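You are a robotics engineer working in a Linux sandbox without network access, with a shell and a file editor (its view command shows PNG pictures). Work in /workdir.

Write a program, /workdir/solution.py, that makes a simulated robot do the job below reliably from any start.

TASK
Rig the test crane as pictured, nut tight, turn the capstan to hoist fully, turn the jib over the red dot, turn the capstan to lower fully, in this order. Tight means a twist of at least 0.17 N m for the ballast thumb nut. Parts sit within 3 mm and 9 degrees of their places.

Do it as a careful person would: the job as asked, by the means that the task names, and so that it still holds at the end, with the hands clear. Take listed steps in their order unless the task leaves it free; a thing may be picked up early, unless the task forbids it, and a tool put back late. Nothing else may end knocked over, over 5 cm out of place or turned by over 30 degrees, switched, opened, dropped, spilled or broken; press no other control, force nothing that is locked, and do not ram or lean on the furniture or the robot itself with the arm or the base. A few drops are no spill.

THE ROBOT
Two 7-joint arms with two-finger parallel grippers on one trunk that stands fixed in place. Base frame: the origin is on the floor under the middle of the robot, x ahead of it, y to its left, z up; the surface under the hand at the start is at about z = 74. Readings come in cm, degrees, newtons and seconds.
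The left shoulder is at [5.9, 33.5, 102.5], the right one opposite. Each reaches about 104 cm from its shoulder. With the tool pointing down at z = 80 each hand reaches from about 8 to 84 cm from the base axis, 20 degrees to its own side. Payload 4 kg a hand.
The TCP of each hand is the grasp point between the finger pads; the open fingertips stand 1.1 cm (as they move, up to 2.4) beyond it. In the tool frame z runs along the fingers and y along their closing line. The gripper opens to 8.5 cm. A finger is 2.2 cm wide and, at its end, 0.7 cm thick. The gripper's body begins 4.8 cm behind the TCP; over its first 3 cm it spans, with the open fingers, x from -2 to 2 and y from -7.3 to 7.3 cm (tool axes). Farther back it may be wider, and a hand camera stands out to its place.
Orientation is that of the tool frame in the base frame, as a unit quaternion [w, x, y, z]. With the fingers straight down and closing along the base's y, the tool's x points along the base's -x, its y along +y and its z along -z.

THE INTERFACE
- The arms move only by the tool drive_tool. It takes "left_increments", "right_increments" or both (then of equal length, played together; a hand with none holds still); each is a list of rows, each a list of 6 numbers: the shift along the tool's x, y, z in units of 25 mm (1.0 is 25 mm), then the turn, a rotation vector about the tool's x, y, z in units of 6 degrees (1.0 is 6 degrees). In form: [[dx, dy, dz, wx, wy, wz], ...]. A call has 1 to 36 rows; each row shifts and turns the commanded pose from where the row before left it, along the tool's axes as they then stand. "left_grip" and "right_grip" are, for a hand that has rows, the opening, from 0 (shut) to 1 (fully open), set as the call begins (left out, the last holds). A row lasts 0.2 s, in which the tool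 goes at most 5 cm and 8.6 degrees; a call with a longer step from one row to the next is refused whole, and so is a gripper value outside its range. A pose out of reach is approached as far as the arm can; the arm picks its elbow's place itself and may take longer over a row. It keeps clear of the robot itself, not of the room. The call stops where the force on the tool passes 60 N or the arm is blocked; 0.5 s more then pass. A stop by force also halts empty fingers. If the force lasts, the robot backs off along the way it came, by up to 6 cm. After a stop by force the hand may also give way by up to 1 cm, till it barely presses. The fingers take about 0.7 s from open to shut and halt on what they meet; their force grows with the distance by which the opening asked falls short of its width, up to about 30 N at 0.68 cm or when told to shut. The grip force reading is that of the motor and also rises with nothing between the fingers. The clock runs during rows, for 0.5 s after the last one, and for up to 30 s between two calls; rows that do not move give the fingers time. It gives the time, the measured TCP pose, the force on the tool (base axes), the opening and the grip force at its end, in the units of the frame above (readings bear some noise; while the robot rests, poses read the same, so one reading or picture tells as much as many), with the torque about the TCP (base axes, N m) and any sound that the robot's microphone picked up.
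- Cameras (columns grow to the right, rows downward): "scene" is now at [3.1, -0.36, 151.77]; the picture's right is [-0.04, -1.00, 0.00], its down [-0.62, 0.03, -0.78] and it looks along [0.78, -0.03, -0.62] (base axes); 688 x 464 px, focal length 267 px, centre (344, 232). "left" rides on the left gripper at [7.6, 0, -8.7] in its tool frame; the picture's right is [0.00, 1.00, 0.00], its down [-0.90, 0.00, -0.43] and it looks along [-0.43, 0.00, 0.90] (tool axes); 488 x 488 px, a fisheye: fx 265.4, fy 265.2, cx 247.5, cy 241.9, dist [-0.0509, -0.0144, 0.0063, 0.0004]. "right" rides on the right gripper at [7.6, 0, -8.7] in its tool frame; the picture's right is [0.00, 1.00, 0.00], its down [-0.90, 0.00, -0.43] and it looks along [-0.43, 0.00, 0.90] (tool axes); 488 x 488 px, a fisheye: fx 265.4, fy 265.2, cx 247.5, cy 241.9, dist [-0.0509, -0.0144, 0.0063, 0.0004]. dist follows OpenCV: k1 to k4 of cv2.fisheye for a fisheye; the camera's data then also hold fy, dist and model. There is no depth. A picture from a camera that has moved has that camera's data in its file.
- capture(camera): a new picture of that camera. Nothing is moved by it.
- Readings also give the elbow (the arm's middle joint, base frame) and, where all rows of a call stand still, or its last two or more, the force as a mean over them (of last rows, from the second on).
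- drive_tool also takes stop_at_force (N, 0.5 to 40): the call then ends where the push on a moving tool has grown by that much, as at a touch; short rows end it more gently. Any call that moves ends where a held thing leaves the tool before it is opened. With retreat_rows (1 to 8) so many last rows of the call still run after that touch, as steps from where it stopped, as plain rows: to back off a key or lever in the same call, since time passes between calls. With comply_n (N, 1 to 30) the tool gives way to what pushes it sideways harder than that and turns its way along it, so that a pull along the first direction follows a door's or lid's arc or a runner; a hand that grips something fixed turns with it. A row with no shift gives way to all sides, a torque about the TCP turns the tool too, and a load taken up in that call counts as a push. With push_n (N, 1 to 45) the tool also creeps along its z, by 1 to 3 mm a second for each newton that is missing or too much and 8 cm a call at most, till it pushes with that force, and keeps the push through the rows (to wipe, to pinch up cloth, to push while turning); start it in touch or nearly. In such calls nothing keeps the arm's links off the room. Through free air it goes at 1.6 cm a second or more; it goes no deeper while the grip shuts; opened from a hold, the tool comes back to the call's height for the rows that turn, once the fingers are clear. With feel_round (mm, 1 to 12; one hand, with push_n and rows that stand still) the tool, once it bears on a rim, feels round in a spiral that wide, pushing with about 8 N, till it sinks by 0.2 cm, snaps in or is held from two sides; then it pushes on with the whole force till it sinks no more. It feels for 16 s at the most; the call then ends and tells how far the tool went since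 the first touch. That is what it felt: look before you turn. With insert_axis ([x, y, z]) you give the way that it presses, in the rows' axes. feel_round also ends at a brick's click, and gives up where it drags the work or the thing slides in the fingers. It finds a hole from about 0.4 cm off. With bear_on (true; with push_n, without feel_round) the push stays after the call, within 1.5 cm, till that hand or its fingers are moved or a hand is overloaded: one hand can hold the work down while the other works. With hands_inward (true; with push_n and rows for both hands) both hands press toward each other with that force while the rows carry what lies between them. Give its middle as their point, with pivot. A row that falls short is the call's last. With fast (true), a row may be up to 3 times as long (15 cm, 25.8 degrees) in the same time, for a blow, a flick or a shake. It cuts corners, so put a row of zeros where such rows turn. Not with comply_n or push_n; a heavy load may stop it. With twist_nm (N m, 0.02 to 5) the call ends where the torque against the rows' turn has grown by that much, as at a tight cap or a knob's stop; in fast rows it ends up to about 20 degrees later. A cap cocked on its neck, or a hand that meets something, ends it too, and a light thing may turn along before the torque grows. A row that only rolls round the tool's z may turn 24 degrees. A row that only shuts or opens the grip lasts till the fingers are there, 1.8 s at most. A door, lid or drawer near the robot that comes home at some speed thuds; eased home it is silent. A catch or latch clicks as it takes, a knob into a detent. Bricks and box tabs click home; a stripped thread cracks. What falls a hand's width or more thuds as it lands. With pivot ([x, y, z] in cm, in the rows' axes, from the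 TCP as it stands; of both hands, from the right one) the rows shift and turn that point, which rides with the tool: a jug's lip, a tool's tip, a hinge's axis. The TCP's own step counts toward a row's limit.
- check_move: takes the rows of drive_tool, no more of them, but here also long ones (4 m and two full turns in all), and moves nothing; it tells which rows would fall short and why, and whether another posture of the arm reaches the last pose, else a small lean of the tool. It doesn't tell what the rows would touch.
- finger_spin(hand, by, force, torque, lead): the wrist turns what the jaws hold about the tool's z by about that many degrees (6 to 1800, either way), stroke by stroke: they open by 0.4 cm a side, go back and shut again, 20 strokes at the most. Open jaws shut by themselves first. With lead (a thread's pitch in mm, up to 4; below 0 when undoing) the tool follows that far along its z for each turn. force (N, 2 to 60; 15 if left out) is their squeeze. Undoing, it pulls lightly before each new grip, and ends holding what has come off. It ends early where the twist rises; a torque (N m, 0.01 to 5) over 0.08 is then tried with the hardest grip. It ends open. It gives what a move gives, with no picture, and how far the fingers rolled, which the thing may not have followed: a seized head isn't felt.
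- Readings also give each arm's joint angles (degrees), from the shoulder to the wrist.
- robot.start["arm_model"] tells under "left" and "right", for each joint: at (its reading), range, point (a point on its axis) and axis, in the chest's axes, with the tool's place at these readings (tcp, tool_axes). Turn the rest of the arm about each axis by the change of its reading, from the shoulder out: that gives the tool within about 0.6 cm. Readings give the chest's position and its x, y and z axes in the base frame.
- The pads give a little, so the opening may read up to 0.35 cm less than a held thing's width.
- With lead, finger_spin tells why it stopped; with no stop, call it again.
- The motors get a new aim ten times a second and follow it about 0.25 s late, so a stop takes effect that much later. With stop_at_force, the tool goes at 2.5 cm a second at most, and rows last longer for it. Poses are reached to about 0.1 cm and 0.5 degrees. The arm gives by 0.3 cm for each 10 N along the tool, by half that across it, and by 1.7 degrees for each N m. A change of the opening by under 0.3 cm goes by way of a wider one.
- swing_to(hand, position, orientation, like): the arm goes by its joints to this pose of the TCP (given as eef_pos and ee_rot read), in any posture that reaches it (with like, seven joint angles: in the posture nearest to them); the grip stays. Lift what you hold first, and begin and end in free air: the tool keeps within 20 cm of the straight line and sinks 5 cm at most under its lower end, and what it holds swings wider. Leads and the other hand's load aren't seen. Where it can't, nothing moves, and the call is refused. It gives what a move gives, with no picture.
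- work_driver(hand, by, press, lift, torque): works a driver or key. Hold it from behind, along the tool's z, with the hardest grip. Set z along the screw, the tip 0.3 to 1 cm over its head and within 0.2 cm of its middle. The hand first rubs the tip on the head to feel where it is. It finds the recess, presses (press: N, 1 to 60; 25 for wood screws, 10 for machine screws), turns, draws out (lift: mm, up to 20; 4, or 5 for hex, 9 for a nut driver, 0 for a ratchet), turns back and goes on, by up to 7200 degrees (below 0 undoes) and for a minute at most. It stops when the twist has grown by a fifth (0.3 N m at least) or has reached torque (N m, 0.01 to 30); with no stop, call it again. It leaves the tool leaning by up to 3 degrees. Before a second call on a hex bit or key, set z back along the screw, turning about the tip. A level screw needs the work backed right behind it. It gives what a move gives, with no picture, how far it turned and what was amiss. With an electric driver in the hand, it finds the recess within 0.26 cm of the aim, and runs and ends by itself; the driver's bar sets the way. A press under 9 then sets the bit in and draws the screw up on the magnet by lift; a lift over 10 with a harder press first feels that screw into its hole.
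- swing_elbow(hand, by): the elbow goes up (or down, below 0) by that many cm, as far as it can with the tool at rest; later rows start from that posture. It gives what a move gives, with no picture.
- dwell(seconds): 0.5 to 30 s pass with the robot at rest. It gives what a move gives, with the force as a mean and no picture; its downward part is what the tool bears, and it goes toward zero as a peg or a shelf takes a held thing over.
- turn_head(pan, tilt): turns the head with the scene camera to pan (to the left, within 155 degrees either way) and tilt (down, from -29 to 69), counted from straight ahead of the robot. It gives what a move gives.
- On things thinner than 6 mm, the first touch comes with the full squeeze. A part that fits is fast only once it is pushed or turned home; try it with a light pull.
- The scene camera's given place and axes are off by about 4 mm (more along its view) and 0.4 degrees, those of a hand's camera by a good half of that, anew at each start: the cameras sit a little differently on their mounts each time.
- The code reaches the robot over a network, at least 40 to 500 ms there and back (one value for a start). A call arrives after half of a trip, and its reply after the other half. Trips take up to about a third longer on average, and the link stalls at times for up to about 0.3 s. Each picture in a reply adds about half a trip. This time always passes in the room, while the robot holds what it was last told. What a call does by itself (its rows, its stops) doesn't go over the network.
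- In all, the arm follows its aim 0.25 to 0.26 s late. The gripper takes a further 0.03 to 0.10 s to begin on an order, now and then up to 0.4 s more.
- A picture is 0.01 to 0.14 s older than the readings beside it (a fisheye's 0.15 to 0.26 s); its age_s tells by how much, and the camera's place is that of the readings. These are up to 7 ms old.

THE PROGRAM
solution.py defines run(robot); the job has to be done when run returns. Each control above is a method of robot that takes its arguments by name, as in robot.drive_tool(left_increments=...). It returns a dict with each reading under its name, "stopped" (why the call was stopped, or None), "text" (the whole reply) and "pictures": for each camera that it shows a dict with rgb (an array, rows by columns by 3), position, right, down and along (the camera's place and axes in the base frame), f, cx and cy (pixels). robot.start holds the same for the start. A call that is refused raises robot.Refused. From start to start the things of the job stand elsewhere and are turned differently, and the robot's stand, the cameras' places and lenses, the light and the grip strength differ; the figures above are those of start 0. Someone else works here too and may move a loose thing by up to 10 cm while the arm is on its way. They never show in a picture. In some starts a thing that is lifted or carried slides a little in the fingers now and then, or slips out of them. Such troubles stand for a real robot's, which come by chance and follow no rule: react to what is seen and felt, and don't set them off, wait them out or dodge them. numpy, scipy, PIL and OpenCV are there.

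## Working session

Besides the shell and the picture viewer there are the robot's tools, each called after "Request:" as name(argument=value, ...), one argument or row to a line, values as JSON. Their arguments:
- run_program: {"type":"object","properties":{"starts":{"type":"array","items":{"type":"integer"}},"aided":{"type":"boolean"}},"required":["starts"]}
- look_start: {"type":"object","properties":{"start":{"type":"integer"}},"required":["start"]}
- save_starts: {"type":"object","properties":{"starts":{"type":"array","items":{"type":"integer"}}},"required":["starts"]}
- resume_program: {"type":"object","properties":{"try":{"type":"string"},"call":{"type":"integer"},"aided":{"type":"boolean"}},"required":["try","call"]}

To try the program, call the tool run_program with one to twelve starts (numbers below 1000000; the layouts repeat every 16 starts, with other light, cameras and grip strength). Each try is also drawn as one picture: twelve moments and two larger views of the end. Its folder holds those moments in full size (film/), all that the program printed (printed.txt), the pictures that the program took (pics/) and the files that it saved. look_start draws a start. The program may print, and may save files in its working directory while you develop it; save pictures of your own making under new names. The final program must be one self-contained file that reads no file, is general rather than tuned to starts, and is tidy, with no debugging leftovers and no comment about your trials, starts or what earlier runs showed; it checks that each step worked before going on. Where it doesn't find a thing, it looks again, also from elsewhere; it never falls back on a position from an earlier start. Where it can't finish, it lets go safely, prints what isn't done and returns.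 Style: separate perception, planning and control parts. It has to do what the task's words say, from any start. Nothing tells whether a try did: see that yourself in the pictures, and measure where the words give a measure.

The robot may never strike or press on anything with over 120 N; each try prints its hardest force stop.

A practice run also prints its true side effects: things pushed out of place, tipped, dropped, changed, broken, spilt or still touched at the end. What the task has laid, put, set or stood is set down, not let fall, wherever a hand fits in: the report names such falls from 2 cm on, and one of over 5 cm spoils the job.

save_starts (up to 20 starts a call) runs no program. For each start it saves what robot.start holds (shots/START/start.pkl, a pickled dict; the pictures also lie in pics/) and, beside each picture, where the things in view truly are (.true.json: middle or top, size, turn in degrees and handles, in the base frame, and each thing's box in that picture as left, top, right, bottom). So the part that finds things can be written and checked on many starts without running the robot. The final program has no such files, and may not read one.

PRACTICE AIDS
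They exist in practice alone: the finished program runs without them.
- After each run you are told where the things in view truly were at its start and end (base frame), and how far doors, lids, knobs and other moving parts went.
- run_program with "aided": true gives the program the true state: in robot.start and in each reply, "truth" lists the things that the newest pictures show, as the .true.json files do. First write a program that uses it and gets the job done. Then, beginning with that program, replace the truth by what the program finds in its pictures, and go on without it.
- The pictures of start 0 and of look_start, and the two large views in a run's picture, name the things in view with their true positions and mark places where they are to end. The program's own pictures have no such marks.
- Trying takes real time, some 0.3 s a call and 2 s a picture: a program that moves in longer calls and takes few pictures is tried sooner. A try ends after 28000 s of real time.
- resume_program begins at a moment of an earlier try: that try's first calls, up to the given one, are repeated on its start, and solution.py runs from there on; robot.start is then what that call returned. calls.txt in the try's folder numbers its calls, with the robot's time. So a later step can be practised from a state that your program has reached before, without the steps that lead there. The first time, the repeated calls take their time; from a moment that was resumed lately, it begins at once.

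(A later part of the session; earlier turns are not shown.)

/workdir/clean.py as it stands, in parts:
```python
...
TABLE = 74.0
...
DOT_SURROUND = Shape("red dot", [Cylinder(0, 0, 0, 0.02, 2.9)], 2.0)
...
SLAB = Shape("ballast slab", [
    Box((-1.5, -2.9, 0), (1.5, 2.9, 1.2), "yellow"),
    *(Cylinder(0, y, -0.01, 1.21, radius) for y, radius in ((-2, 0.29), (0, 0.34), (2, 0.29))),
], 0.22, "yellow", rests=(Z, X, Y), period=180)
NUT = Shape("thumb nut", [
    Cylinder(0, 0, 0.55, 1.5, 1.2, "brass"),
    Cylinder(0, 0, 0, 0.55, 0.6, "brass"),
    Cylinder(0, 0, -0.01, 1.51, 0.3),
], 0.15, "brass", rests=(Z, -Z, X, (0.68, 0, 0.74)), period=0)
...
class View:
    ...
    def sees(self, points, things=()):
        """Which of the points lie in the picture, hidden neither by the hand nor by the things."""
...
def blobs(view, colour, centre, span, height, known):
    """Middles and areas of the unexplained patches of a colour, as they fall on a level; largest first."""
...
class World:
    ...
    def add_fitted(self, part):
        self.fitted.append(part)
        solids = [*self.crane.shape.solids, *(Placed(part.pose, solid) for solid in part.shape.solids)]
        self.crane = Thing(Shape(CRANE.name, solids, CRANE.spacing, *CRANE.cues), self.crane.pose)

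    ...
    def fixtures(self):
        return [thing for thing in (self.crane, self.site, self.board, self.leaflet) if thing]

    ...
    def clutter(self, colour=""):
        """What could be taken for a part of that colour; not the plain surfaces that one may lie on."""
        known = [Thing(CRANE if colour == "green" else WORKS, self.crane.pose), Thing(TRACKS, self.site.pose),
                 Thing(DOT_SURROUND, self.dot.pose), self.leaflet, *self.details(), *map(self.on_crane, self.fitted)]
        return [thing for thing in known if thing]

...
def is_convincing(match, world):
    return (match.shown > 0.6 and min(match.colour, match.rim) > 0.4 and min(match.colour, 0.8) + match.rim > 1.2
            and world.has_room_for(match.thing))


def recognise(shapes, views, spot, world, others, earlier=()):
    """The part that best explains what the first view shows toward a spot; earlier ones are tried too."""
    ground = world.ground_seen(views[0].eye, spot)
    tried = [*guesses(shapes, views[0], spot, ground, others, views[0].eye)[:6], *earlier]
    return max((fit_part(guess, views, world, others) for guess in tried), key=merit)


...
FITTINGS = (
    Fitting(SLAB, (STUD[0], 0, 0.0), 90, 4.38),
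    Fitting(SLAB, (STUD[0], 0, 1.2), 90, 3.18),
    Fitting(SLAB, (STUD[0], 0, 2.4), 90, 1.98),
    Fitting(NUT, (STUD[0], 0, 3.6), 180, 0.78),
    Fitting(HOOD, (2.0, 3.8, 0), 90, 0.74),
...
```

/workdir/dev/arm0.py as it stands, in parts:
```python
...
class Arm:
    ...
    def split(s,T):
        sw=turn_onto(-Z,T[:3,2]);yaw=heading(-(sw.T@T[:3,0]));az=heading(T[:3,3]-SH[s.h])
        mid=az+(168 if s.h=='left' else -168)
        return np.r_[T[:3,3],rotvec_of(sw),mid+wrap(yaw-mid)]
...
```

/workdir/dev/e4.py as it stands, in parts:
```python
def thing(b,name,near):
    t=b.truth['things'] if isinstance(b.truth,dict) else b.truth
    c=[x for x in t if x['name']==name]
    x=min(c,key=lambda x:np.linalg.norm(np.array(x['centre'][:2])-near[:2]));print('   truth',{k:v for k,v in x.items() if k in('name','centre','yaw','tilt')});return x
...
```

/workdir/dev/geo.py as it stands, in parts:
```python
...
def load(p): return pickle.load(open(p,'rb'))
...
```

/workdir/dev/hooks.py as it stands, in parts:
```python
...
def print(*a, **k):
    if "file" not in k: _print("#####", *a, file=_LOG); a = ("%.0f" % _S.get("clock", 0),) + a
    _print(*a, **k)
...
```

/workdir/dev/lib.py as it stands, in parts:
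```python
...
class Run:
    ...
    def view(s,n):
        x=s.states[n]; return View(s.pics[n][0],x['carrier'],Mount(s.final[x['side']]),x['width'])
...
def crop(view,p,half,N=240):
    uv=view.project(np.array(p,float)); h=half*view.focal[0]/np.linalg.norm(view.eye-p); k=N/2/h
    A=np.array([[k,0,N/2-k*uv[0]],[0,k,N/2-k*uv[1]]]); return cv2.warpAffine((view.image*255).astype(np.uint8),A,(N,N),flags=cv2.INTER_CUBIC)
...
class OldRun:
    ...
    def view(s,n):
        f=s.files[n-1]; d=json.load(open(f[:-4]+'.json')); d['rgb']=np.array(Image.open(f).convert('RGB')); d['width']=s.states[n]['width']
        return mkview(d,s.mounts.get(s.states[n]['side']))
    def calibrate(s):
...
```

Request:
run_program(
  starts=[200,201,202,203,204,205,206,207,211,212,213,214],
)

```text
start 200: the program ran to its end; ended at 1424 s after 1001 calls; force stops 0; side effects: none; picture: runs/021_start200/film.png
truly, at the start (base frame, cm): ballast slab middle [57.2, 36.7, 74.6], turned -76.0 degrees; ballast slab middle [65.0, 10.9, 75.2], turned 175.0 degrees; ballast slab middle [71.4, 28.6, 75.2], turned -144.0 degrees; ballast thumb nut middle [72.3, 35.1, 74.7], turned -32.0 degrees; engine hood middle [41.9, 22.2, 75.6], turned 60.0 degrees; exhaust stack middle [58.9, 16.7, 76.5], turned -73.0 degrees; crane cab middle [46.0, 9.7, 75.3], turned 116.0 degrees; capstan knob middle [53.2, 8.4, 75.4], turned 70.0 degrees; capstan middle [57.5, -9.1, 82.1], turned to -0.0 degrees (shut 0.0, open 300.0); jib middle [57.5, -13.4, 83.7], turned to 0.0 degrees (shut 0.0, open 170.0); hoist rope middle [57.5, -27.3, 93.6], turned to -0.0 degrees (shut -60.0, open 60.0); hook block middle [57.5, -27.3, 80.0], slid to -0.0 (shut -0.1, open 8.2); crane test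 site middle [61.0, -12.5, 77.0], turned -90.0 degrees; crane parts board middle [61.0, 19.5, 74.7], turned -90.0 degrees; blue club t-shirt middle [55.5, -46.5, 77.1]
truly, at the end (base frame, cm): ballast slab middle [49.9, -17.2, 82.5], turned -148.0 degrees; ballast slab middle [49.9, -17.2, 81.3], turned -150.0 degrees; ballast slab middle [49.8, -17.3, 83.7], turned -149.0 degrees; ballast thumb nut middle [49.8, -17.2, 85.0], turned -78.0 degrees; engine hood middle [57.2, -8.2, 82.3], turned 32.0 degrees; exhaust stack middle [58.2, -7.6, 85.0], turned 167.0 degrees; crane cab middle [61.8, -14.2, 82.7], turned 32.0 degrees; capstan knob middle [54.6, -14.3, 84.8], turned 94.0 degrees; capstan middle [54.6, -14.3, 82.1], turned to 0.8 degrees (shut 0.0, open 300.0); jib middle [58.2, -12.0, 83.7], turned to 121.6 degrees (shut 0.0, open 170.0); blue club t-shirt middle [55.5, -46.5, 77.1]; blue bench towel middle [39.5, 64.0, 75.6]; yellow duster middle [53.5, 60.8, 75.6]
truly, parts that move: capstan turns from 0 (shut) to 300 (open) degrees: -0 at the start, -0 to 298.9 on the way, 0.8 at the end; jib turns from 0 (shut) to 170 (open) degrees: 0 at the start, 0 to 121.6 on the way, 121.6 at the end; hoist rope turns from -60 (shut) to 60 (open) degrees: -0 at the start, -0.3 to 0.2 on the way, 0.1 at the end; hook block slides from -1 (shut) to 82 (open) mm: -0 at the start, -0 to 78.3 on the way, 0.2 at the end
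Now finding the crane.
Now fitting the ballast slab.
Now fitting the ballast slab.
Setback: the ballast slab slipped out of the left hand.
Now fitting the ballast slab.
Now fitting the thumb nut.
Setback: the thumb nut slipped out of the right hand.
Setback: the thumb nut slipped out of the right hand.
Setback: the thumb nut isn't where it was seen.
Setback: the thumb nut isn't where it was seen.
Now fitting the engine hood.
Now fitting the exhaust stack.
Now fitting the cab.
Now fitting the capstan knob.
Now hoisting.
Now turning the jib.
Now lowering.
The crane is rigged and tested.

start 201: the program ran to its end; ended at 1007 s after 685 calls; force stops 0; side effects: none; picture: runs/021_start201/film.png
truly, at the start (base frame, cm): ballast slab middle [75.3, 24.6, 74.9], turned -10.0 degrees; ballast slab middle [45.9, 21.6, 74.9], turned -67.0 degrees; ballast slab middle [67.4, 12.2, 75.2], turned 42.0 degrees; ballast thumb nut middle [44.8, 27.4, 74.7], turned -30.0 degrees; engine hood middle [56.0, 10.1, 76.2], turned -111.0 degrees; exhaust stack middle [65.6, 18.5, 76.5], turned 36.0 degrees; crane cab middle [47.6, 4.4, 76.4], turned 156.0 degrees; capstan knob middle [66.0, 24.5, 75.5], turned 65.0 degrees; capstan middle [57.5, -14.1, 82.1], turned to -0.0 degrees (shut 0.0, open 300.0); jib middle [57.5, -18.4, 83.7], turned to 0.0 degrees (shut 0.0, open 170.0); hoist rope middle [57.5, -32.3, 93.6], turned to -0.0 degrees (shut -60.0, open 60.0); hook block middle [57.5, -32.3, 80.0], slid to -0.0 (shut -0.1, open 8.2); crane parts board middle [61.0, 14.5, 74.7], turned -90.0 degrees; crane test site middle [61.0, -17.5, 77.0], turned -90.0 degrees; blue club t-shirt middle [55.5, -51.5, 77.1]; yellow duster middle [53.5, 55.9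, 75.6]
truly, at the end (base frame, cm): ballast slab middle [49.7, -22.1, 83.7], turned -150.0 degrees; ballast slab middle [49.7, -22.1, 81.3], turned 31.0 degrees; ballast slab middle [49.7, -22.0, 82.5], turned 31.0 degrees; ballast thumb nut middle [49.8, -22.1, 85.0], turned 11.0 degrees; engine hood middle [57.3, -13.2, 82.3], turned 31.0 degrees; exhaust stack middle [58.3, -12.6, 85.0], turned 99.0 degrees; crane cab middle [61.8, -19.2, 82.7], turned 30.0 degrees; capstan knob middle [54.6, -19.2, 84.8], turned 3.0 degrees; capstan middle [54.6, -19.2, 82.1], turned to 0.5 degrees (shut 0.0, open 300.0); jib middle [58.3, -17.0, 83.7], turned to 120.7 degrees (shut 0.0, open 170.0); blue bench towel middle [39.5, 59.0, 75.6]; blue club t-shirt middle [55.5, -51.5, 77.1]; yellow duster middle [53.5, 55.9, 75.6]
truly, parts that move: capstan turns from 0 (shut) to 300 (open) degrees: -0 at the start, -0 to 299 on the way, 0.5 at the end; jib turns from 0 (shut) to 170 (open) degrees: 0 at the start, 0 to 120.7 on the way, 120.7 at the end; hoist rope turns from -60 (shut) to 60 (open) degrees: -0 at the start, -0 to 0.1 on the way, 0.1 at the end; hook block slides from -1 (shut) to 82 (open) mm: -0 at the start, -0 to 78.3 on the way, 0.1 at the end
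Now finding the crane.
Now fitting the ballast slab.
Now fitting the ballast slab.
Now fitting the ballast slab.
Now fitting the thumb nut.
Now fitting the engine hood.
Now fitting the exhaust stack.
Now fitting the cab.
Now fitting the capstan knob.
Now hoisting.
Now turning the jib.
Now lowering.
The crane is rigged and tested.

start 202: the program ran to its end; ended at 1304 s after 847 calls; force stops 0; side effects: none; picture: runs/021_start202/film.png
truly, at the start (base frame, cm): ballast slab middle [71.9, 18.6, 75.2], turned -35.0 degrees; ballast slab middle [65.5, 33.7, 74.6], turned -96.0 degrees; ballast slab middle [53.0, 15.3, 75.0], turned 180.0 degrees; ballast thumb nut middle [61.0, 13.6, 75.3], turned 5.0 degrees; engine hood middle [79.2, 24.8, 75.9], turned -77.0 degrees; exhaust stack middle [42.9, 4.8, 75.9], turned 6.0 degrees; crane cab middle [76.3, 32.2, 76.0], turned -34.0 degrees; capstan knob middle [53.0, 24.0, 75.4], turned 129.0 degrees; capstan middle [62.5, -14.1, 82.1], turned to -0.0 degrees (shut 0.0, open 300.0); jib middle [62.5, -18.4, 83.7], turned to 0.0 degrees (shut 0.0, open 170.0); hoist rope middle [62.5, -32.3, 93.6], turned to -0.0 degrees (shut -60.0, open 60.0); hook block middle [62.5, -32.3, 80.0], slid to -0.0 (shut -0.1, open 8.2); crane test site middle [66.0, -17.5, 77.0], turned -90.0 degrees; crane parts board middle [66.0, 14.5, 74.7], turned -90.0 degrees; blue club t-shirt middle [60.5, -51.5, 77.1]
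truly, at the end (base frame, cm): ballast slab middle [54.8, -22.2, 82.5], turned 32.0 degrees; ballast slab middle [54.8, -22.2, 83.7], turned 32.0 degrees; ballast slab middle [54.8, -22.2, 81.3], turned -149.0 degrees; ballast thumb nut middle [54.8, -22.2, 85.0], turned 19.0 degrees; engine hood middle [62.2, -13.2, 82.3], turned 32.0 degrees; exhaust stack middle [63.3, -12.6, 85.0], turned 37.0 degrees; crane cab middle [66.8, -19.2, 82.7], turned 31.0 degrees; capstan knob middle [59.6, -19.3, 84.8], turned 106.0 degrees; capstan middle [59.6, -19.3, 82.1], turned to 0.6 degrees (shut 0.0, open 300.0); jib middle [63.2, -17.0, 83.7], turned to 121.4 degrees (shut 0.0, open 170.0); blue bench towel middle [44.5, 59.0, 75.6]; blue club t-shirt middle [60.5, -51.5, 77.1]; yellow duster middle [58.5, 55.8, 75.6]
truly, parts that move: capstan turns from 0 (shut) to 300 (open) degrees: -0 at the start, -0 to 299.3 on the way, 0.6 at the end; jib turns from 0 (shut) to 170 (open) degrees: 0 at the start, 0 to 121.4 on the way, 121.4 at the end; hoist rope turns from -60 (shut) to 60 (open) degrees: -0 at the start, -0.3 to 0.2 on the way, 0 at the end; hook block slides from -1 (shut) to 82 (open) mm: -0 at the start, -0 to 78.4 on the way, 0.1 at the end
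Now finding the crane.
Now fitting the ballast slab.
Now fitting the ballast slab.
Now fitting the ballast slab.
Now fitting the thumb nut.
Now fitting the engine hood.
Now fitting the exhaust stack.
Now fitting the cab.
Now fitting the capstan knob.
Now hoisting.
Now turning the jib.
Now lowering.
The crane is rigged and tested.

start 203: the program ran to its end; ended at 1042 s after 700 calls; force stops 0; side effects: none; picture: runs/021_start203/film.png
truly, at the start (base frame, cm): ballast slab middle [66.9, 3.7, 75.2], turned -154.0 degrees; ballast slab middle [45.9, 8.3, 74.6], turned -127.0 degrees; ballast slab middle [86.2, 17.3, 74.6], turned 130.0 degrees; ballast thumb nut middle [56.0, -2.4, 75.3], turned 150.0 degrees; engine hood middle [48.8, 0.9, 75.6], turned 69.0 degrees; exhaust stack middle [64.2, -7.4, 75.9], turned 90.0 degrees; crane cab middle [67.8, 20.3, 76.0], turned -17.0 degrees; capstan knob middle [55.8, 16.1, 75.2], turned 174.0 degrees; capstan middle [62.5, -24.1, 82.1], turned to -0.0 degrees (shut 0.0, open 300.0); jib middle [62.5, -28.4, 83.7], turned to 0.0 degrees (shut 0.0, open 170.0); hoist rope middle [62.5, -42.3, 93.6], turned to -0.0 degrees (shut -60.0, open 60.0); hook block middle [62.5, -42.3, 80.0], slid to -0.0 (shut -0.1, open 8.2); crane test site middle [66.0, -27.5, 77.0], turned -90.0 degrees; crane parts board middle [66.0, 4.5, 74.7], turned -90.0 degrees
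truly, at the end (base frame, cm): ballast slab middle [54.7, -31.9, 82.5], turned -150.0 degrees; ballast slab middle [54.6, -32.0, 81.3], turned -150.0 degrees; ballast slab middle [54.7, -31.9, 83.7], turned -150.0 degrees; ballast thumb nut middle [54.7, -31.9, 85.0], turned 65.0 degrees; engine hood middle [62.4, -23.2, 82.3], turned 30.0 degrees; exhaust stack middle [63.4, -22.6, 85.0], turned 121.0 degrees; crane cab middle [66.7, -29.3, 82.7], turned 30.0 degrees; capstan knob middle [59.6, -29.2, 84.8], turned -73.0 degrees; capstan middle [59.6, -29.2, 82.1], turned to 1.2 degrees (shut 0.0, open 300.0); jib middle [63.3, -27.0, 83.7], turned to 119.7 degrees (shut 0.0, open 170.0); blue bench towel middle [44.5, 49.0, 75.6]; yellow duster middle [58.5, 45.9, 75.6]; blue club t-shirt middle [60.5, -61.5, 77.1]; crane test site middle [66.0, -27.5, 77.0], turned -90.0 degrees
truly, parts that move: capstan turns from 0 (shut) to 300 (open) degrees: -0 at the start, -0 to 298.5 on the way, 1.2 at the end; jib turns from 0 (shut) to 170 (open) degrees: 0 at the start, 0 to 119.7 on the way, 119.7 at the end; hoist rope turns from -60 (shut) to 60 (open) degrees: -0 at the start, -0.1 to 0.8 on the way, 0.2 at the end; hook block slides from -1 (shut) to 82 (open) mm: -0 at the start, -0 to 78.1 on the way, 0.3 at the end
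Now finding the crane.
Now fitting the ballast slab.
Now fitting the ballast slab.
Now fitting the ballast slab.
Now fitting the thumb nut.
Now fitting the engine hood.
Now fitting the exhaust stack.
Now fitting the cab.
Now fitting the capstan knob.
Now hoisting.
Now turning the jib.
Now lowering.
The crane is rigged and tested.

start 204: the program ran to its end; ended at 1518 s after 1201 calls; force stops 0; side effects: none; picture: runs/021_start204/film.png
truly, at the start (base frame, cm): ballast slab middle [72.4, 30.7, 75.1], turned -13.0 degrees; ballast slab middle [65.9, 30.6, 75.1], turned 166.0 degrees; ballast slab middle [46.6, 16.1, 75.0], turned 102.0 degrees; ballast thumb nut middle [57.5, 38.3, 74.7], turned 19.0 degrees; engine hood middle [39.0, 24.4, 75.6], turned 12.0 degrees; exhaust stack middle [69.0, 18.2, 76.5], turned 172.0 degrees; crane cab middle [54.6, 29.6, 76.6], turned -116.0 degrees; capstan knob middle [51.1, 23.7, 75.5], turned 122.0 degrees; capstan middle [57.5, -9.1, 82.1], turned to -0.0 degrees (shut 0.0, open 300.0); jib middle [57.5, -13.4, 83.7], turned to 0.0 degrees (shut 0.0, open 170.0); hook block middle [57.5, -27.3, 80.0], slid to -0.0 (shut -0.1, open 8.2); crane parts board middle [61.0, 19.5, 74.7], turned -90.0 degrees; crane test site middle [61.0, -12.5, 77.0], turned -90.0 degrees; blue club t-shirt middle [55.5, -46.5, 77.1]; leaflet middle [87.3, 5.5, 87.3], turned -91.0 degrees
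truly, at the end (base frame, cm): ballast slab middle [49.6, -17.3, 83.7], turned 33.0 degrees; ballast slab middle [49.6, -17.3, 82.5], turned 33.0 degrees; ballast slab middle [49.6, -17.3, 81.3], turned -147.0 degrees; ballast thumb nut middle [49.6, -17.3, 85.0], turned 160.0 degrees; engine hood middle [56.8, -8.2, 82.3], turned 33.0 degrees; exhaust stack middle [57.8, -7.5, 85.0], turned -137.0 degrees; crane cab middle [61.5, -14.1, 82.7], turned 34.0 degrees; capstan knob middle [54.3, -14.3, 84.8], turned -170.0 degrees; capstan middle [54.3, -14.3, 82.1], turned to 0.2 degrees (shut 0.0, open 300.0); jib middle [57.9, -11.9, 83.7], turned to 122.7 degrees (shut 0.0, open 170.0); blue club t-shirt middle [55.5, -46.5, 77.1]; blue bench towel middle [39.5, 64.0, 75.6]; yellow duster middle [53.5, 60.9, 75.6]
truly, parts that move: capstan turns from 0 (shut) to 300 (open) degrees: -0 at the start, -0 to 299.5 on the way, 0.2 at the end; jib turns from 0 (shut) to 170 (open) degrees: 0 at the start, 0 to 122.7 on the way, 122.7 at the end; hook block slides from -1 (shut) to 82 (open) mm: -0 at the start, -0 to 78.4 on the way, 0.1 at the end; hoist rope turns from -60 (shut) to 60 (open) degrees: -0 at the start, -0.2 to 0.2 on the way, 0.2 at the end
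Now finding the crane.
Now fitting the ballast slab.
Setback: the ballast slab didn't find its peg.
Now fitting the ballast slab.
Now fitting the ballast slab.
Setback: the ballast slab slipped out of the left hand.
Setback: the ballast slab slipped out of the right hand.
Now fitting the thumb nut.
Setback: the thumb nut didn't find its peg.
Setback: the thumb nut slipped out of the right hand.
Now fitting the engine hood.
Now fitting the exhaust stack.
Now fitting the cab.
Now fitting the capstan knob.
Setback: the capstan knob slipped out of the right hand.
Now hoisting.
Now turning the jib.
Now lowering.
The crane is rigged and tested.

start 205: the program ran to its end; ended at 1330 s after 1019 calls; force stops 0; side effects: none; picture: runs/021_start205/film.png
truly, at the start (base frame, cm): ballast slab middle [41.2, 33.1, 74.6], turned -136.0 degrees; ballast slab middle [79.0, 29.1, 75.1], turned -95.0 degrees; ballast slab middle [86.7, 36.3, 74.6], turned -60.0 degrees; ballast thumb nut middle [46.7, 17.4, 74.7], turned 28.0 degrees; engine hood middle [70.8, 40.0, 75.6], turned -169.0 degrees; exhaust stack middle [67.7, 9.9, 76.5], turned 165.0 degrees; crane cab middle [48.6, 10.6, 76.0], turned -85.0 degrees; capstan knob middle [56.4, 9.4, 75.5], turned 80.0 degrees; capstan middle [62.5, -9.1, 82.1], turned to -0.0 degrees (shut 0.0, open 300.0); jib middle [62.5, -13.4, 83.7], turned to 0.0 degrees (shut 0.0, open 170.0); hoist rope middle [62.5, -27.3, 93.6], turned to -0.0 degrees (shut -60.0, open 60.0); hook block middle [62.5, -27.3, 80.0], slid to -0.0 (shut -0.1, open 8.2); blue bench towel middle [44.5, 64.0, 75.6]; crane test site middle [66.0, -12.5, 77.0], turned -90.0 degrees; yellow duster middle [58.5, 60.9, 75.6]; blue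 club t-shirt middle [60.5, -46.5, 77.1]
truly, at the end (base frame, cm): ballast slab middle [54.9, -17.4, 81.3], turned -147.0 degrees; ballast slab middle [54.9, -17.4, 83.7], turned -147.0 degrees; ballast slab middle [55.0, -17.4, 82.5], turned 33.0 degrees; ballast thumb nut middle [55.0, -17.4, 85.0], turned 36.0 degrees; engine hood middle [62.1, -8.2, 82.3], turned 33.0 degrees; exhaust stack middle [63.1, -7.5, 85.0], turned -74.0 degrees; crane cab middle [66.8, -14.1, 82.7], turned 32.0 degrees; capstan knob middle [59.7, -14.3, 84.8], turned 112.0 degrees; capstan middle [59.7, -14.3, 82.1], turned to 0.9 degrees (shut 0.0, open 300.0); jib middle [63.2, -12.0, 83.7], turned to 123.3 degrees (shut 0.0, open 170.0); blue bench towel middle [44.5, 64.0, 75.6]; blue club t-shirt middle [60.5, -46.5, 77.1]; yellow duster middle [58.5, 60.9, 75.6]
truly, parts that move: capstan turns from 0 (shut) to 300 (open) degrees: -0 at the start, -0 to 299 on the way, 0.9 at the end; jib turns from 0 (shut) to 170 (open) degrees: 0 at the start, 0 to 123.3 on the way, 123.3 at the end; hoist rope turns from -60 (shut) to 60 (open) degrees: -0 at the start, -0.2 to 1.1 on the way, -0.2 at the end; hook block slides from -1 (shut) to 82 (open) mm: -0 at the start, -0 to 78.3 on the way, 0.2 at the end
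Now finding the crane.
Now fitting the ballast slab.
Now fitting the ballast slab.
Setback: the ballast slab has been moved.
Setback: neither hand can get at the ballast slab.
Setback: neither hand can get at the ballast slab.
Now fitting the ballast slab.
Now fitting the thumb nut.
Now fitting the engine hood.
Now fitting the exhaust stack.
Now fitting the cab.
Now fitting the capstan knob.
Now hoisting.
Now turning the jib.
Now lowering.
The crane is rigged and tested.

start 206: the program ran to its end; ended at 1271 s after 835 calls; force stops 0; side effects: none; picture: runs/021_start206/film.png
truly, at the start (base frame, cm): ballast slab middle [49.4, 16.9, 74.6], turned 16.0 degrees; ballast slab middle [51.0, 37.5, 74.6], turned -148.0 degrees; ballast slab middle [66.8, 39.0, 74.6], turned -44.0 degrees; ballast thumb nut middle [55.4, 24.6, 75.3], turned 17.0 degrees; engine hood middle [72.1, 27.4, 76.2], turned 122.0 degrees; exhaust stack middle [80.4, 13.3, 75.9], turned 38.0 degrees; crane cab middle [47.9, 26.0, 76.0], turned -76.0 degrees; capstan knob middle [63.5, 13.8, 75.5], turned 110.0 degrees; capstan middle [62.5, -9.1, 82.1], turned to -0.0 degrees (shut 0.0, open 300.0); jib middle [62.5, -13.4, 83.7], turned to 0.0 degrees (shut 0.0, open 170.0); hoist rope middle [62.5, -27.3, 93.6], turned to -0.0 degrees (shut -60.0, open 60.0); hook block middle [62.5, -27.3, 80.0], slid to -0.0 (shut -0.1, open 8.2); crane test site middle [66.0, -12.5, 77.0], turned -90.0 degrees; crane parts board middle [66.0, 19.5, 74.7], turned -90.0 degrees; blue club t-shirt middle [60.5, -46.5, 77.1]
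truly, at the end (base frame, cm): ballast slab middle [54.6, -16.9, 81.3], turned 29.0 degrees; ballast slab middle [54.7, -16.8, 82.5], turned 29.0 degrees; ballast slab middle [54.6, -16.9, 83.7], turned 29.0 degrees; ballast thumb nut middle [54.6, -16.9, 85.0], turned -47.0 degrees; engine hood middle [62.4, -8.2, 82.3], turned 29.0 degrees; exhaust stack middle [63.4, -7.6, 85.0], turned -44.0 degrees; crane cab middle [66.7, -14.4, 82.7], turned 29.0 degrees; capstan knob middle [59.5, -14.1, 84.8], turned 143.0 degrees; capstan middle [59.5, -14.1, 82.1], turned to 1.0 degrees (shut 0.0, open 300.0); jib middle [63.3, -12.0, 83.7], turned to 119.2 degrees (shut 0.0, open 170.0); blue bench towel middle [44.5, 64.0, 75.6]; blue club t-shirt middle [60.5, -46.5, 77.1]; yellow duster middle [58.5, 60.9, 75.6]
truly, parts that move: capstan turns from 0 (shut) to 300 (open) degrees: -0 at the start, -0 to 299.3 on the way, 1 at the end; jib turns from 0 (shut) to 170 (open) degrees: 0 at the start, 0 to 119.3 on the way, 119.2 at the end; hoist rope turns from -60 (shut) to 60 (open) degrees: -0 at the start, -0.5 to 0.1 on the way, 0.1 at the end; hook block slides from -1 (shut) to 82 (open) mm: -0 at the start, -0 to 78.4 on the way, 0.3 at the end
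Now finding the crane.
Now fitting the ballast slab.
Setback: the ballast slab slipped out of the left hand.
Setback: the ballast slab has been moved.
Now fitting the ballast slab.
Now fitting the ballast slab.
Setback: the ballast slab slipped out of the left hand.
Setback: the ballast slab slipped out of the left hand.
Now fitting the thumb nut.
Setback: the thumb nut slipped out of the left hand.
Now fitting the engine hood.
Now fitting the exhaust stack.
Now fitting the cab.
Now fitting the capstan knob.
Now hoisting.
Now turning the jib.
Now lowering.
The crane is rigged and tested.

start 207: the program ran to its end; ended at 1163 s after 886 calls; force stops 0; side effects: none; picture: runs/021_start207/film.png
truly, at the start (base frame, cm): ballast slab middle [71.3, 35.4, 74.6], turned -89.0 degrees; ballast slab middle [42.5, 35.3, 74.6], turned 54.0 degrees; ballast slab middle [57.0, 11.0, 75.2], turned -95.0 degrees; ballast thumb nut middle [63.2, 28.4, 75.3], turned -117.0 degrees; engine hood middle [50.5, 25.8, 76.2], turned 178.0 degrees; exhaust stack middle [49.0, 19.5, 76.5], turned 164.0 degrees; crane cab middle [59.6, 22.8, 76.6], turned 86.0 degrees; capstan knob middle [72.6, 27.1, 75.5], turned 11.0 degrees; capstan middle [57.5, -9.1, 82.1], turned to -0.0 degrees (shut 0.0, open 300.0); jib middle [57.5, -13.4, 83.7], turned to 0.0 degrees (shut 0.0, open 170.0); hoist rope middle [57.5, -27.3, 93.6], turned to -0.0 degrees (shut -60.0, open 60.0); hook block middle [57.5, -27.3, 80.0], slid to -0.0 (shut -0.1, open 8.2); crane parts board middle [61.0, 19.5, 74.7], turned -90.0 degrees; crane test site middle [61.0, -12.5, 77.0], turned -90.0 degrees; blue club t-shirt middle [55.5, -46.5, 77.1]; yellow duster middle [53.5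, 60.9, 75.6]
truly, at the end (base frame, cm): ballast slab middle [50.0, -17.4, 83.7], turned -146.0 degrees; ballast slab middle [50.0, -17.5, 82.5], turned 34.0 degrees; ballast slab middle [50.0, -17.4, 81.3], turned -146.0 degrees; ballast thumb nut middle [50.0, -17.5, 85.0], turned -78.0 degrees; engine hood middle [57.1, -8.2, 82.3], turned 33.0 degrees; exhaust stack middle [58.1, -7.5, 85.0], turned 47.0 degrees; crane cab middle [61.9, -14.0, 82.7], turned 33.0 degrees; capstan knob middle [54.7, -14.4, 84.8], turned 128.0 degrees; capstan middle [54.7, -14.4, 82.1], turned to 0.6 degrees (shut 0.0, open 300.0); jib middle [58.2, -11.9, 83.7], turned to 123.8 degrees (shut 0.0, open 170.0); blue club t-shirt middle [55.5, -46.5, 77.1]; blue bench towel middle [39.5, 64.0, 75.6]; yellow duster middle [53.5, 60.9, 75.6]
truly, parts that move: capstan turns from 0 (shut) to 300 (open) degrees: -0 at the start, -0 to 299 on the way, 0.6 at the end; jib turns from 0 (shut) to 170 (open) degrees: 0 at the start, 0 to 123.8 on the way, 123.8 at the end; hoist rope turns from -60 (shut) to 60 (open) degrees: -0 at the start, -0.4 to 0.8 on the way, 0.1 at the end; hook block slides from -1 (shut) to 82 (open) mm: -0 at the start, -0 to 78.3 on the way, 0.1 at the end
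Now finding the crane.
Now fitting the ballast slab.
Now fitting the ballast slab.
Setback: the ballast slab slipped out of the right hand.
Now fitting the ballast slab.
Now fitting the thumb nut.
Now fitting the engine hood.
Now fitting the exhaust stack.
Now fitting the cab.
Now fitting the capstan knob.
Now hoisting.
Now turning the jib.
Now lowering.
The crane is rigged and tested.

start 211: the program ran to its end; ended at 1088 s after 774 calls; force stops 0; side effects: none; picture: runs/021_start211/film.png
truly, at the start (base frame, cm): ballast slab middle [44.8, 22.4, 74.6], turned -167.0 degrees; ballast slab middle [66.5, 11.5, 75.2], turned 180.0 degrees; ballast slab middle [75.9, 13.5, 75.2], turned 136.0 degrees; ballast thumb nut middle [59.5, 5.1, 75.3], turned -103.0 degrees; engine hood middle [47.7, 4.9, 75.6], turned -166.0 degrees; exhaust stack middle [78.3, 25.7, 75.9], turned 16.0 degrees; crane cab middle [69.8, 34.2, 76.0], turned -3.0 degrees; capstan knob middle [65.6, 18.4, 75.5], turned 14.0 degrees; capstan middle [62.5, -14.1, 82.1], turned to -0.0 degrees (shut 0.0, open 300.0); jib middle [62.5, -18.4, 83.7], turned to 0.0 degrees (shut 0.0, open 170.0); hoist rope middle [62.5, -32.3, 93.6], turned to -0.0 degrees (shut -60.0, open 60.0); hook block middle [62.5, -32.3, 80.0], slid to -0.0 (shut -0.1, open 8.2); crane test site middle [66.0, -17.5, 77.0], turned -90.0 degrees; crane parts board middle [66.0, 14.5, 74.7], turned -90.0 degrees; blue club t-shirt middle [60.5, -51.5, 77.1]
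truly, at the end (base frame, cm): ballast slab middle [54.7, -22.1, 81.3], turned -149.0 degrees; ballast slab middle [54.8, -22.1, 82.5], turned 31.0 degrees; ballast slab middle [54.7, -22.1, 83.7], turned -149.0 degrees; ballast thumb nut middle [54.8, -22.1, 85.0], turned -103.0 degrees; engine hood middle [62.3, -13.2, 82.3], turned 31.0 degrees; exhaust stack middle [63.3, -12.6, 85.0], turned -138.0 degrees; crane cab middle [66.8, -19.2, 82.7], turned 31.0 degrees; capstan knob middle [59.6, -19.2, 84.8], turned 43.0 degrees; capstan middle [59.6, -19.2, 82.1], turned to 0.7 degrees (shut 0.0, open 300.0); jib middle [63.2, -17.0, 83.7], turned to 121.0 degrees (shut 0.0, open 170.0); blue bench towel middle [44.5, 59.0, 75.6]; blue club t-shirt middle [60.5, -51.5, 77.1]; yellow duster middle [58.5, 55.9, 75.6]
truly, parts that move: capstan turns from 0 (shut) to 300 (open) degrees: -0 at the start, -0 to 299 on the way, 0.7 at the end; jib turns from 0 (shut) to 170 (open) degrees: 0 at the start, 0 to 121 on the way, 121 at the end; hoist rope turns from -60 (shut) to 60 (open) degrees: -0 at the start, -0.4 to 0.3 on the way, -0 at the end; hook block slides from -1 (shut) to 82 (open) mm: -0 at the start, -0 to 78.3 on the way, 0.2 at the end
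Now finding the crane.
Now fitting the ballast slab.
Now fitting the ballast slab.
Now fitting the ballast slab.
Now fitting the thumb nut.
Now fitting the engine hood.
Now fitting the exhaust stack.
Setback: the exhaust stack doesn't sit at its home.
Now fitting the cab.
Now fitting the capstan knob.
Now hoisting.
Now turning the jib.
Now lowering.
The crane is rigged and tested.

start 212: the program ran to its end; ended at 771 s after 602 calls; force stops 0; side effects: none; picture: runs/021_start212/film.png
truly, at the start (base frame, cm): ballast slab middle [43.9, 4.7, 74.6], turned 43.0 degrees; ballast slab middle [65.2, 9.1, 75.2], turned -66.0 degrees; ballast slab middle [64.5, 0.4, 75.2], turned -140.0 degrees; ballast thumb nut middle [50.2, 25.3, 74.7], turned -71.0 degrees; engine hood middle [56.9, 2.8, 76.2], turned -114.0 degrees; exhaust stack middle [49.1, 18.5, 76.5], turned -149.0 degrees; crane cab middle [69.5, 19.3, 76.6], turned 144.0 degrees; capstan knob middle [56.9, 12.2, 75.5], turned -86.0 degrees; capstan middle [57.5, -19.1, 82.1], turned to -0.0 degrees (shut 0.0, open 300.0); jib middle [57.5, -23.4, 83.7], turned to 0.0 degrees (shut 0.0, open 170.0); hoist rope middle [57.5, -37.3, 93.6], turned to -0.0 degrees (shut -60.0, open 60.0); hook block middle [57.5, -37.3, 80.0], slid to -0.0 (shut -0.1, open 8.2); blue club t-shirt middle [55.5, -56.5, 77.1]; crane test site middle [61.0, -22.5, 77.0], turned -90.0 degrees; crane parts board middle [61.0, 9.5, 74.7], turned -90.0 degrees
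truly, at the end (base frame, cm): ballast slab middle [57.5, -13.4, 81.3], turned -90.0 degrees; ballast slab middle [57.5, -13.4, 83.7], turned -90.0 degrees; ballast slab middle [57.6, -13.4, 82.5], turned 90.0 degrees; ballast thumb nut middle [69.1, -16.0, 76.1], turned 81.0 degrees; engine hood middle [56.9, 2.8, 76.2], turned -114.0 degrees; exhaust stack middle [49.1, 18.5, 76.5], turned -149.0 degrees; crane cab middle [69.5, 19.3, 76.6], turned 144.0 degrees; capstan knob middle [56.9, 12.2, 75.5], turned -86.0 degrees; capstan middle [57.5, -19.1, 82.1], turned to -0.0 degrees (shut 0.0, open 300.0); jib middle [57.5, -23.4, 83.7], turned to 0.0 degrees (shut 0.0, open 170.0); hoist rope middle [57.5, -37.3, 93.6], turned to 0.0 degrees (shut -60.0, open 60.0); blue bench towel middle [39.5, 54.0, 75.6]; hook block middle [57.5, -37.3, 80.0], slid to -0.0 (shut -0.1, open 8.2); yellow duster middle [53.5, 50.9, 75.6]; blue club t-shirt middle [55.5, -56.5, 77.1]; crane test site middle [61.0, -22.5, 77.0], turned -90.0 degrees
truly, parts that move: capstan turns from 0 (shut) to 300 (open) degrees: -0 at the start, -0 to -0 on the way, -0 at the end; jib turns from 0 (shut) to 170 (open) degrees: 0 at the start, 0 to 0 on the way, 0 at the end; hoist rope turns from -60 (shut) to 60 (open) degrees: -0 at the start, -0 to -0 on the way, 0 at the end; hook block slides from -1 (shut) to 82 (open) mm: -0 at the start, -0 to -0 on the way, -0 at the end; rope eye turns from -60 (shut) to 25 (open) degrees: 0 at the start, 0 to 0 on the way, 0 at the end
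Now finding the crane.
Now fitting the ballast slab.
Now fitting the ballast slab.
Now fitting the ballast slab.
Setback: the ballast slab has been moved.
Now fitting the thumb nut.
Setback: the thumb nut slipped out of the right hand.
Setback: the thumb nut slipped out of the right hand.
Not done: fitting the thumb nut and all after it, since the thumb nut is nowhere to be seen.

start 213: the program ran to its end; ended at 1101 s after 778 calls; force stops 0; side effects: none; picture: runs/021_start213/film.png
truly, at the start (base frame, cm): ballast slab middle [64.1, 13.6, 75.2], turned -144.0 degrees; ballast slab middle [71.8, 26.6, 74.6], turned 45.0 degrees; ballast slab middle [77.2, 0.6, 75.2], turned -148.0 degrees; ballast thumb nut middle [82.3, 26.7, 74.7], turned -27.0 degrees; engine hood middle [48.2, 11.2, 75.6], turned 26.0 degrees; exhaust stack middle [60.0, 28.7, 75.9], turned -32.0 degrees; crane cab middle [44.1, 2.5, 76.0], turned 36.0 degrees; capstan knob middle [76.3, 11.0, 75.5], turned 8.0 degrees; capstan middle [62.5, -19.1, 82.1], turned to -0.0 degrees (shut 0.0, open 300.0); jib middle [62.5, -23.4, 83.7], turned to 0.0 degrees (shut 0.0, open 170.0); hoist rope middle [62.5, -37.3, 93.6], turned to -0.0 degrees (shut -60.0, open 60.0); blue bench towel middle [44.5, 54.0, 75.6]; hook block middle [62.5, -37.3, 80.0], slid to -0.0 (shut -0.1, open 8.2); yellow duster middle [58.5, 50.9, 75.6]; crane test site middle [66.0, -22.5, 77.0], turned -90.0 degrees; blue club t-shirt middle [60.5, -56.5, 77.1]
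truly, at the end (base frame, cm): ballast slab middle [54.7, -27.1, 81.3], turned -149.0 degrees; ballast slab middle [54.7, -27.1, 83.7], turned 31.0 degrees; ballast slab middle [54.8, -27.1, 82.5], turned 31.0 degrees; ballast thumb nut middle [54.8, -27.1, 85.0], turned 136.0 degrees; engine hood middle [62.3, -18.2, 82.3], turned 31.0 degrees; exhaust stack middle [63.3, -17.6, 85.0], turned -161.0 degrees; crane cab middle [66.8, -24.2, 82.7], turned 31.0 degrees; capstan knob middle [59.6, -24.2, 84.8], turned -83.0 degrees; capstan middle [59.6, -24.2, 82.1], turned to 0.1 degrees (shut 0.0, open 300.0); jib middle [63.3, -22.0, 83.7], turned to 121.1 degrees (shut 0.0, open 170.0); blue bench towel middle [44.5, 54.0, 75.6]; yellow duster middle [58.5, 50.9, 75.6]; blue club t-shirt middle [60.5, -56.5, 77.1]
truly, parts that move: capstan turns from 0 (shut) to 300 (open) degrees: -0 at the start, -0 to 299.3 on the way, 0.1 at the end; jib turns from 0 (shut) to 170 (open) degrees: 0 at the start, 0 to 121.1 on the way, 121.1 at the end; hoist rope turns from -60 (shut) to 60 (open) degrees: -0 at the start, -0 to 0.2 on the way, 0.1 at the end; hook block slides from -1 (shut) to 82 (open) mm: -0 at the start, -0 to 78.4 on the way, 0 at the end
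Now finding the crane.
Now fitting the ballast slab.
Now fitting the ballast slab.
Now fitting the ballast slab.
Now fitting the thumb nut.
Setback: the thumb nut slipped out of the left hand.
Now fitting the engine hood.
Now fitting the exhaust stack.
Setback: the exhaust stack slipped out of the left hand.
Now fitting the cab.
Now fitting the capstan knob.
Now hoisting.
Now turning the jib.
Now lowering.
The crane is rigged and tested.

start 214: the program ran to its end; ended at 1347 s after 803 calls; force stops 0; side effects: none; picture: runs/021_start214/film.png
truly, at the start (base frame, cm): ballast slab middle [54.2, 25.2, 74.6], turned -65.0 degrees; ballast slab middle [54.2, 6.0, 75.2], turned 106.0 degrees; ballast slab middle [42.4, 12.3, 74.6], turned 31.0 degrees; ballast thumb nut middle [60.7, 17.6, 75.3], turned -128.0 degrees; engine hood middle [43.4, 4.0, 75.6], turned 67.0 degrees; exhaust stack middle [70.6, 4.8, 76.5], turned 97.0 degrees; crane cab middle [66.2, 9.2, 76.6], turned 44.0 degrees; capstan knob middle [75.9, 3.5, 74.9], turned -177.0 degrees; capstan middle [57.5, -19.1, 82.1], turned to -0.0 degrees (shut 0.0, open 300.0); jib middle [57.5, -23.4, 83.7], turned to 0.0 degrees (shut 0.0, open 170.0); hoist rope middle [57.5, -37.3, 93.6], turned to -0.0 degrees (shut -60.0, open 60.0); crane parts board middle [61.0, 9.5, 74.7], turned -90.0 degrees; hook block middle [57.5, -37.3, 80.0], slid to -0.0 (shut -0.1, open 8.2); crane test site middle [61.0, -22.5, 77.0], turned -90.0 degrees; blue club t-shirt middle [55.5, -56.5, 77.1]; leaflet middle [88.5, -3.5, 87.3], turned -90.0 degrees
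truly, at the end (base frame, cm): ballast slab middle [49.8, -27.3, 83.7], turned 32.0 degrees; ballast slab middle [49.8, -27.3, 81.3], turned -148.0 degrees; ballast slab middle [49.8, -27.2, 82.5], turned 30.0 degrees; ballast thumb nut middle [49.9, -27.2, 85.0], turned 142.0 degrees; engine hood middle [57.2, -18.2, 82.3], turned 32.0 degrees; exhaust stack middle [58.2, -17.5, 85.0], turned -114.0 degrees; crane cab middle [61.8, -24.2, 82.7], turned 32.0 degrees; capstan knob middle [54.6, -24.3, 84.8], turned 100.0 degrees; capstan middle [54.6, -24.3, 82.1], turned to 0.2 degrees (shut 0.0, open 300.0); jib middle [58.2, -22.0, 83.7], turned to 121.9 degrees (shut 0.0, open 170.0); blue bench towel middle [39.5, 54.0, 75.6]; yellow duster middle [53.5, 50.9, 75.6]; blue club t-shirt middle [55.5, -56.5, 77.1]; crane test site middle [61.0, -22.5, 77.0], turned -90.0 degrees
truly, parts that move: capstan turns from 0 (shut) to 300 (open) degrees: -0 at the start, -0 to 298.8 on the way, 0.2 at the end; jib turns from 0 (shut) to 170 (open) degrees: 0 at the start, 0 to 122.9 on the way, 121.9 at the end; hoist rope turns from -60 (shut) to 60 (open) degrees: -0 at the start, -0.4 to 0.2 on the way, -0 at the end; hook block slides from -1 (shut) to 82 (open) mm: -0 at the start, -0 to 78.2 on the way, 0 at the end
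Now finding the crane.
Now fitting the ballast slab.
Setback: the right hand didn't get a proper hold of the ballast slab.
Now fitting the ballast slab.
Now fitting the ballast slab.
Now fitting the thumb nut.
Now fitting the engine hood.
Now fitting the exhaust stack.
Now fitting the cab.
Setback: the cab slipped out of the left hand.
Setback: the cab slipped out of the left hand.
Now fitting the capstan knob.
Now hoisting.
Now turning the jib.
Now lowering.
The crane is rigged and tested.
```

```bash
cd /workdir && ls runs/021_start212 && ls runs/021_start212/pics | wc -l && ls runs/021_start212/pics | tail -100 | grep png | tr '\n' ' ' && sed -n 1,6p runs/021_start212/calls.txt | cut -c1-300
```

```text
calls.txt
film
film.png
pics
printed.txt
solution.py
272
449_left.png 453_left.png 460_right.png 464_right.png 468_right.png 472_right.png 475_right.png 480_right.png 484_right.png 487_right.png 491_right.png 495_right.png 498_right.png 501_right.png 505_right.png 514_left.png 518_left.png 521_left.png 524_left.png 528_left.png 531_left.png 535_left.png 539_left.png 544_left.png 548_left.png 551_left.png 558_right.png 561_right.png 565_right.png 569_right.png 572_right.png 577_right.png 581_right.png 584_right.png 588_right.png 592_right.png 596_right.png 599_right.png 603_right.png 611_left.png 615_left.png 618_left.png 622_left.png 626_left.png 629_left.png 633_left.png 637_left.png 641_left.png 646_left.png 650_left.png 1 5.5 s drive_tool
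2 7.6 s swing_to
3 13.6 s drive_tool
4 17.5 s swing_to
5 18.9 s turn_head
6 20.2 s dwell
```

View /workdir/runs/021_start212/film.png

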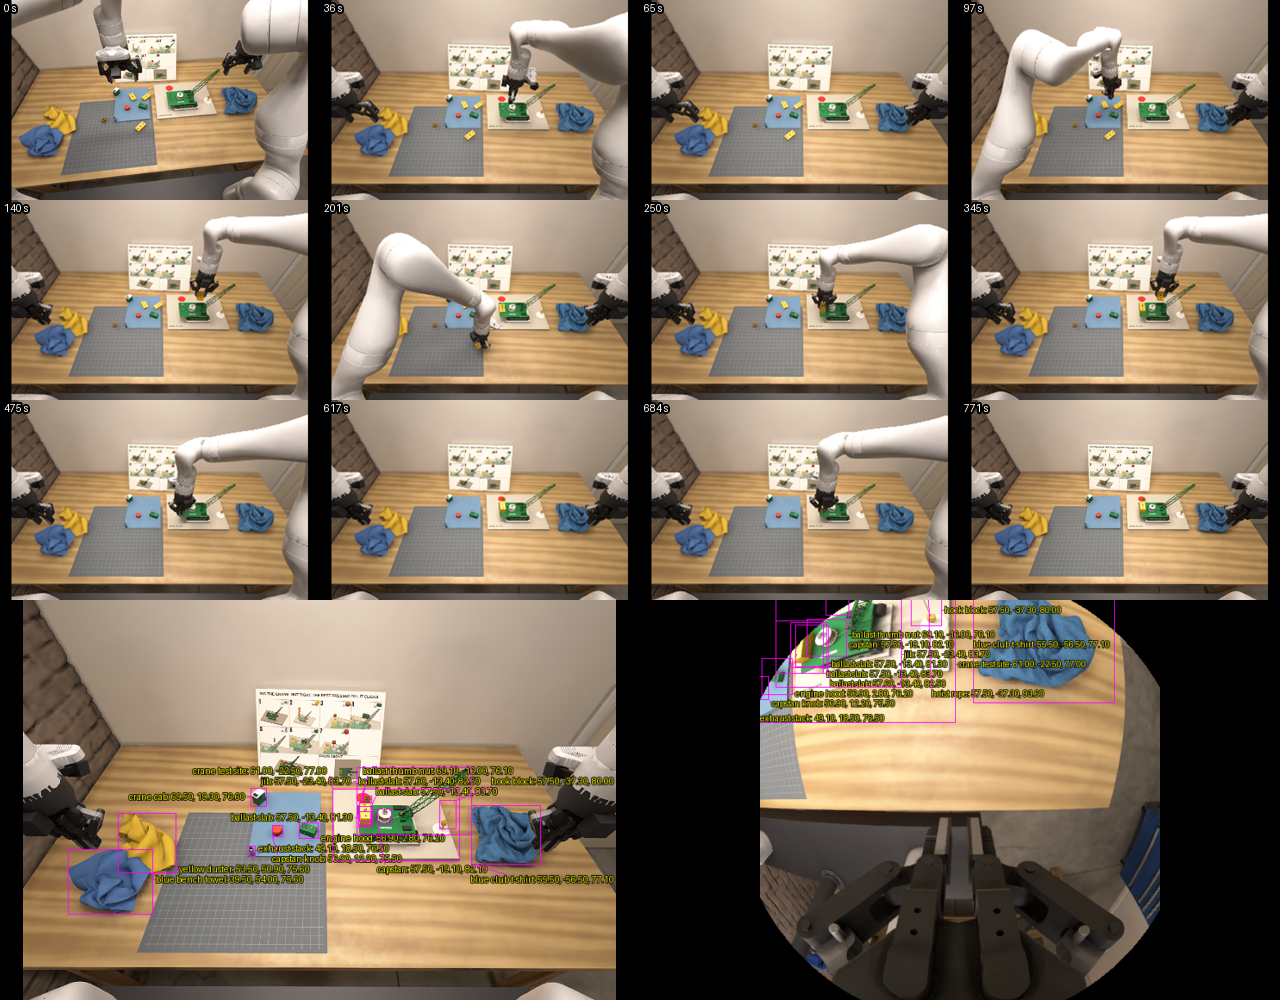

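```bash
cd /workdir && export OMP_NUM_THREADS=1 OPENBLAS_NUM_THREADS=1 && cat >> dev/lib.py <<'E'
class Clean(OldRun):
    """pictures of a run without dev hooks"""
    def __init__(s,name,piv):
        s.d='/workdir/runs/'+name; s.piv=piv; s.mounts={}
        s.files=sorted((f for f in glob.glob(s.d+'/pics/*.png') if '/000_' not in f),key=lambda f:int(f.split('/')[-1].split('_')[0]))
        s.states={n+1:dict(where='calib' if 0<n<13 else '',width=1.0,side=f.split('_')[-1][0],call=int(f.split('/')[-1].split('_')[0])) for n,f in enumerate(s.files)}
def sheet(ims,cols=6,f='/workdir/pics/a.png'):
    ims=list(ims); ims+=[0*ims[0]]*(-len(ims)%cols)
    Image.fromarray(np.vstack([np.hstack(ims[i:i+cols]) for i in range(0,len(ims),cols)])).save(f)
def label(im,t):
    im=np.ascontiguousarray(im); cv2.putText(im,str(t),(3,14),0,0.45,(255,255,255),2); cv2.putText(im,str(t),(3,14),0,0.45,(0,0,0),1); return im
E
cat > dev/tmp.py <<'E'
from lib import *
R=Clean('021_start212',(57.5,-22.5)); w=R.calibrate()
for f in FITTINGS[:3]: w.add_fitted(f.part)
p=np.array([69.1,-16,76.1]); ims=[]
for n in range(60,len(R.files)+1):
    d=json.load(open(R.files[n-1][:-4]+'.json'))
    if np.linalg.norm(np.array(d['position'])-p)>33: continue
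    v=R.view(n)
    if not v.sees(p[None],w.fixtures())[0]: continue
    noDot=[t for t in w.clutter('yellow') if t.shape is not DOT_SURROUND]
    b0=blobs(v,'yellow',p,6,TABLE+1.5,w.clutter('yellow')); b1=blobs(v,'yellow',p,6,TABLE+1.5,noDot)
    m=recognise((SLAB,NUT),[v],b1[0][0],w,w.fixtures()) if b1 else None
    print(n,R.states[n]['call'],[round(a,1) for _,a in b0],[round(a,1) for _,a in b1],m and (m.thing.shape.name,np.round(m.thing.middle-p,1),round(m.thing.tilt),np.round([m.score,m.colour,m.rim,m.shown],2),is_convincing(m,w)))
    ims.append(label(crop(v,p,5,200),n))
sheet(ims[:18])
E
python3 dev/tmp.py
```

```text
61 361 [] [] None
63 371 [] [np.float64(4.0)] ('thumb nut', array([-0. , -0.2, -0.3]), 7, array([4.6 , 0.81, 0.82, 1.  ]), True)
64 375 [] [np.float64(4.2)] ('thumb nut', array([-0. , -0.1, -0. ]), 180, array([4.77, 0.71, 0.71, 1.  ]), True)
65 379 [] [] None
66 382 [] [np.float64(4.6)] ('thumb nut', array([-0. , -0.1, -0. ]), 180, array([5.84, 0.82, 0.69, 1.  ]), True)
69 392 [] [np.float64(4.7)] ('thumb nut', array([ 0. , -0.1, -0. ]), 180, array([5.86, 0.83, 0.67, 1.  ]), True)
70 396 [] [] None
71 401 [] [np.float64(5.0)] ('thumb nut', array([-0., -0., -0.]), 180, array([6.19, 0.87, 0.66, 1.  ]), True)
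72 404 [] [np.float64(4.8)] ('thumb nut', array([ 0.1, -0. , -0. ]), 180, array([6.14, 0.94, 0.77, 1.  ]), True)
87 464 [] [np.float64(4.4)] ('thumb nut', array([-0. , -0.1, -0. ]), 180, array([5.39, 0.77, 0.65, 1.  ]), True)
88 468 [] [np.float64(4.0)] ('thumb nut', array([-0. , -0.1, -0. ]), 180, array([4.26, 0.64, 0.74, 1.  ]), True)
94 491 [] [np.float64(4.0)] ('thumb nut', array([-0. , -0.1, -0.1]), 0, array([4.58, 0.78, 0.89, 1.  ]), True)
95 495 [] [np.float64(4.3)] ('thumb nut', array([ 0. , -0.1,  0. ]), 180, array([4.98, 0.75, 0.65, 1.  ]), True)
97 501 [] [] None
111 561 [] [np.float64(1.0)] ('thumb nut', array([ 0. , -0.1, -0. ]), 180, array([-0.24,  0.26,  0.69,  1.  ]), np.False_)
112 565 [] [np.float64(4.5)] ('thumb nut', array([-0. , -0.1, -0. ]), 180, array([5.51, 0.8 , 0.67, 1.  ]), True)
113 569 [] [np.float64(2.0)] ('thumb nut', array([ 0.1, -0.1, -0.2]), 7, array([1.68, 0.46, 0.87, 1.  ]), True)
114 572 [] [np.float64(4.3)] ('thumb nut', array([-0.1, -0.1, -0. ]), 180, array([4.95, 0.75, 0.67, 1.  ]), True)
119 592 [] [np.float64(4.5)] ('thumb nut', array([ 0., -0., -0.]), 180, array([5.35, 0.79, 0.64, 1.  ]), True)
120 596 [] [np.float64(2.4)] ('thumb nut', array([ 0. , -0.1, -0. ]), 0, array([3.48, 0.72, 0.76, 1.  ]), True)
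```

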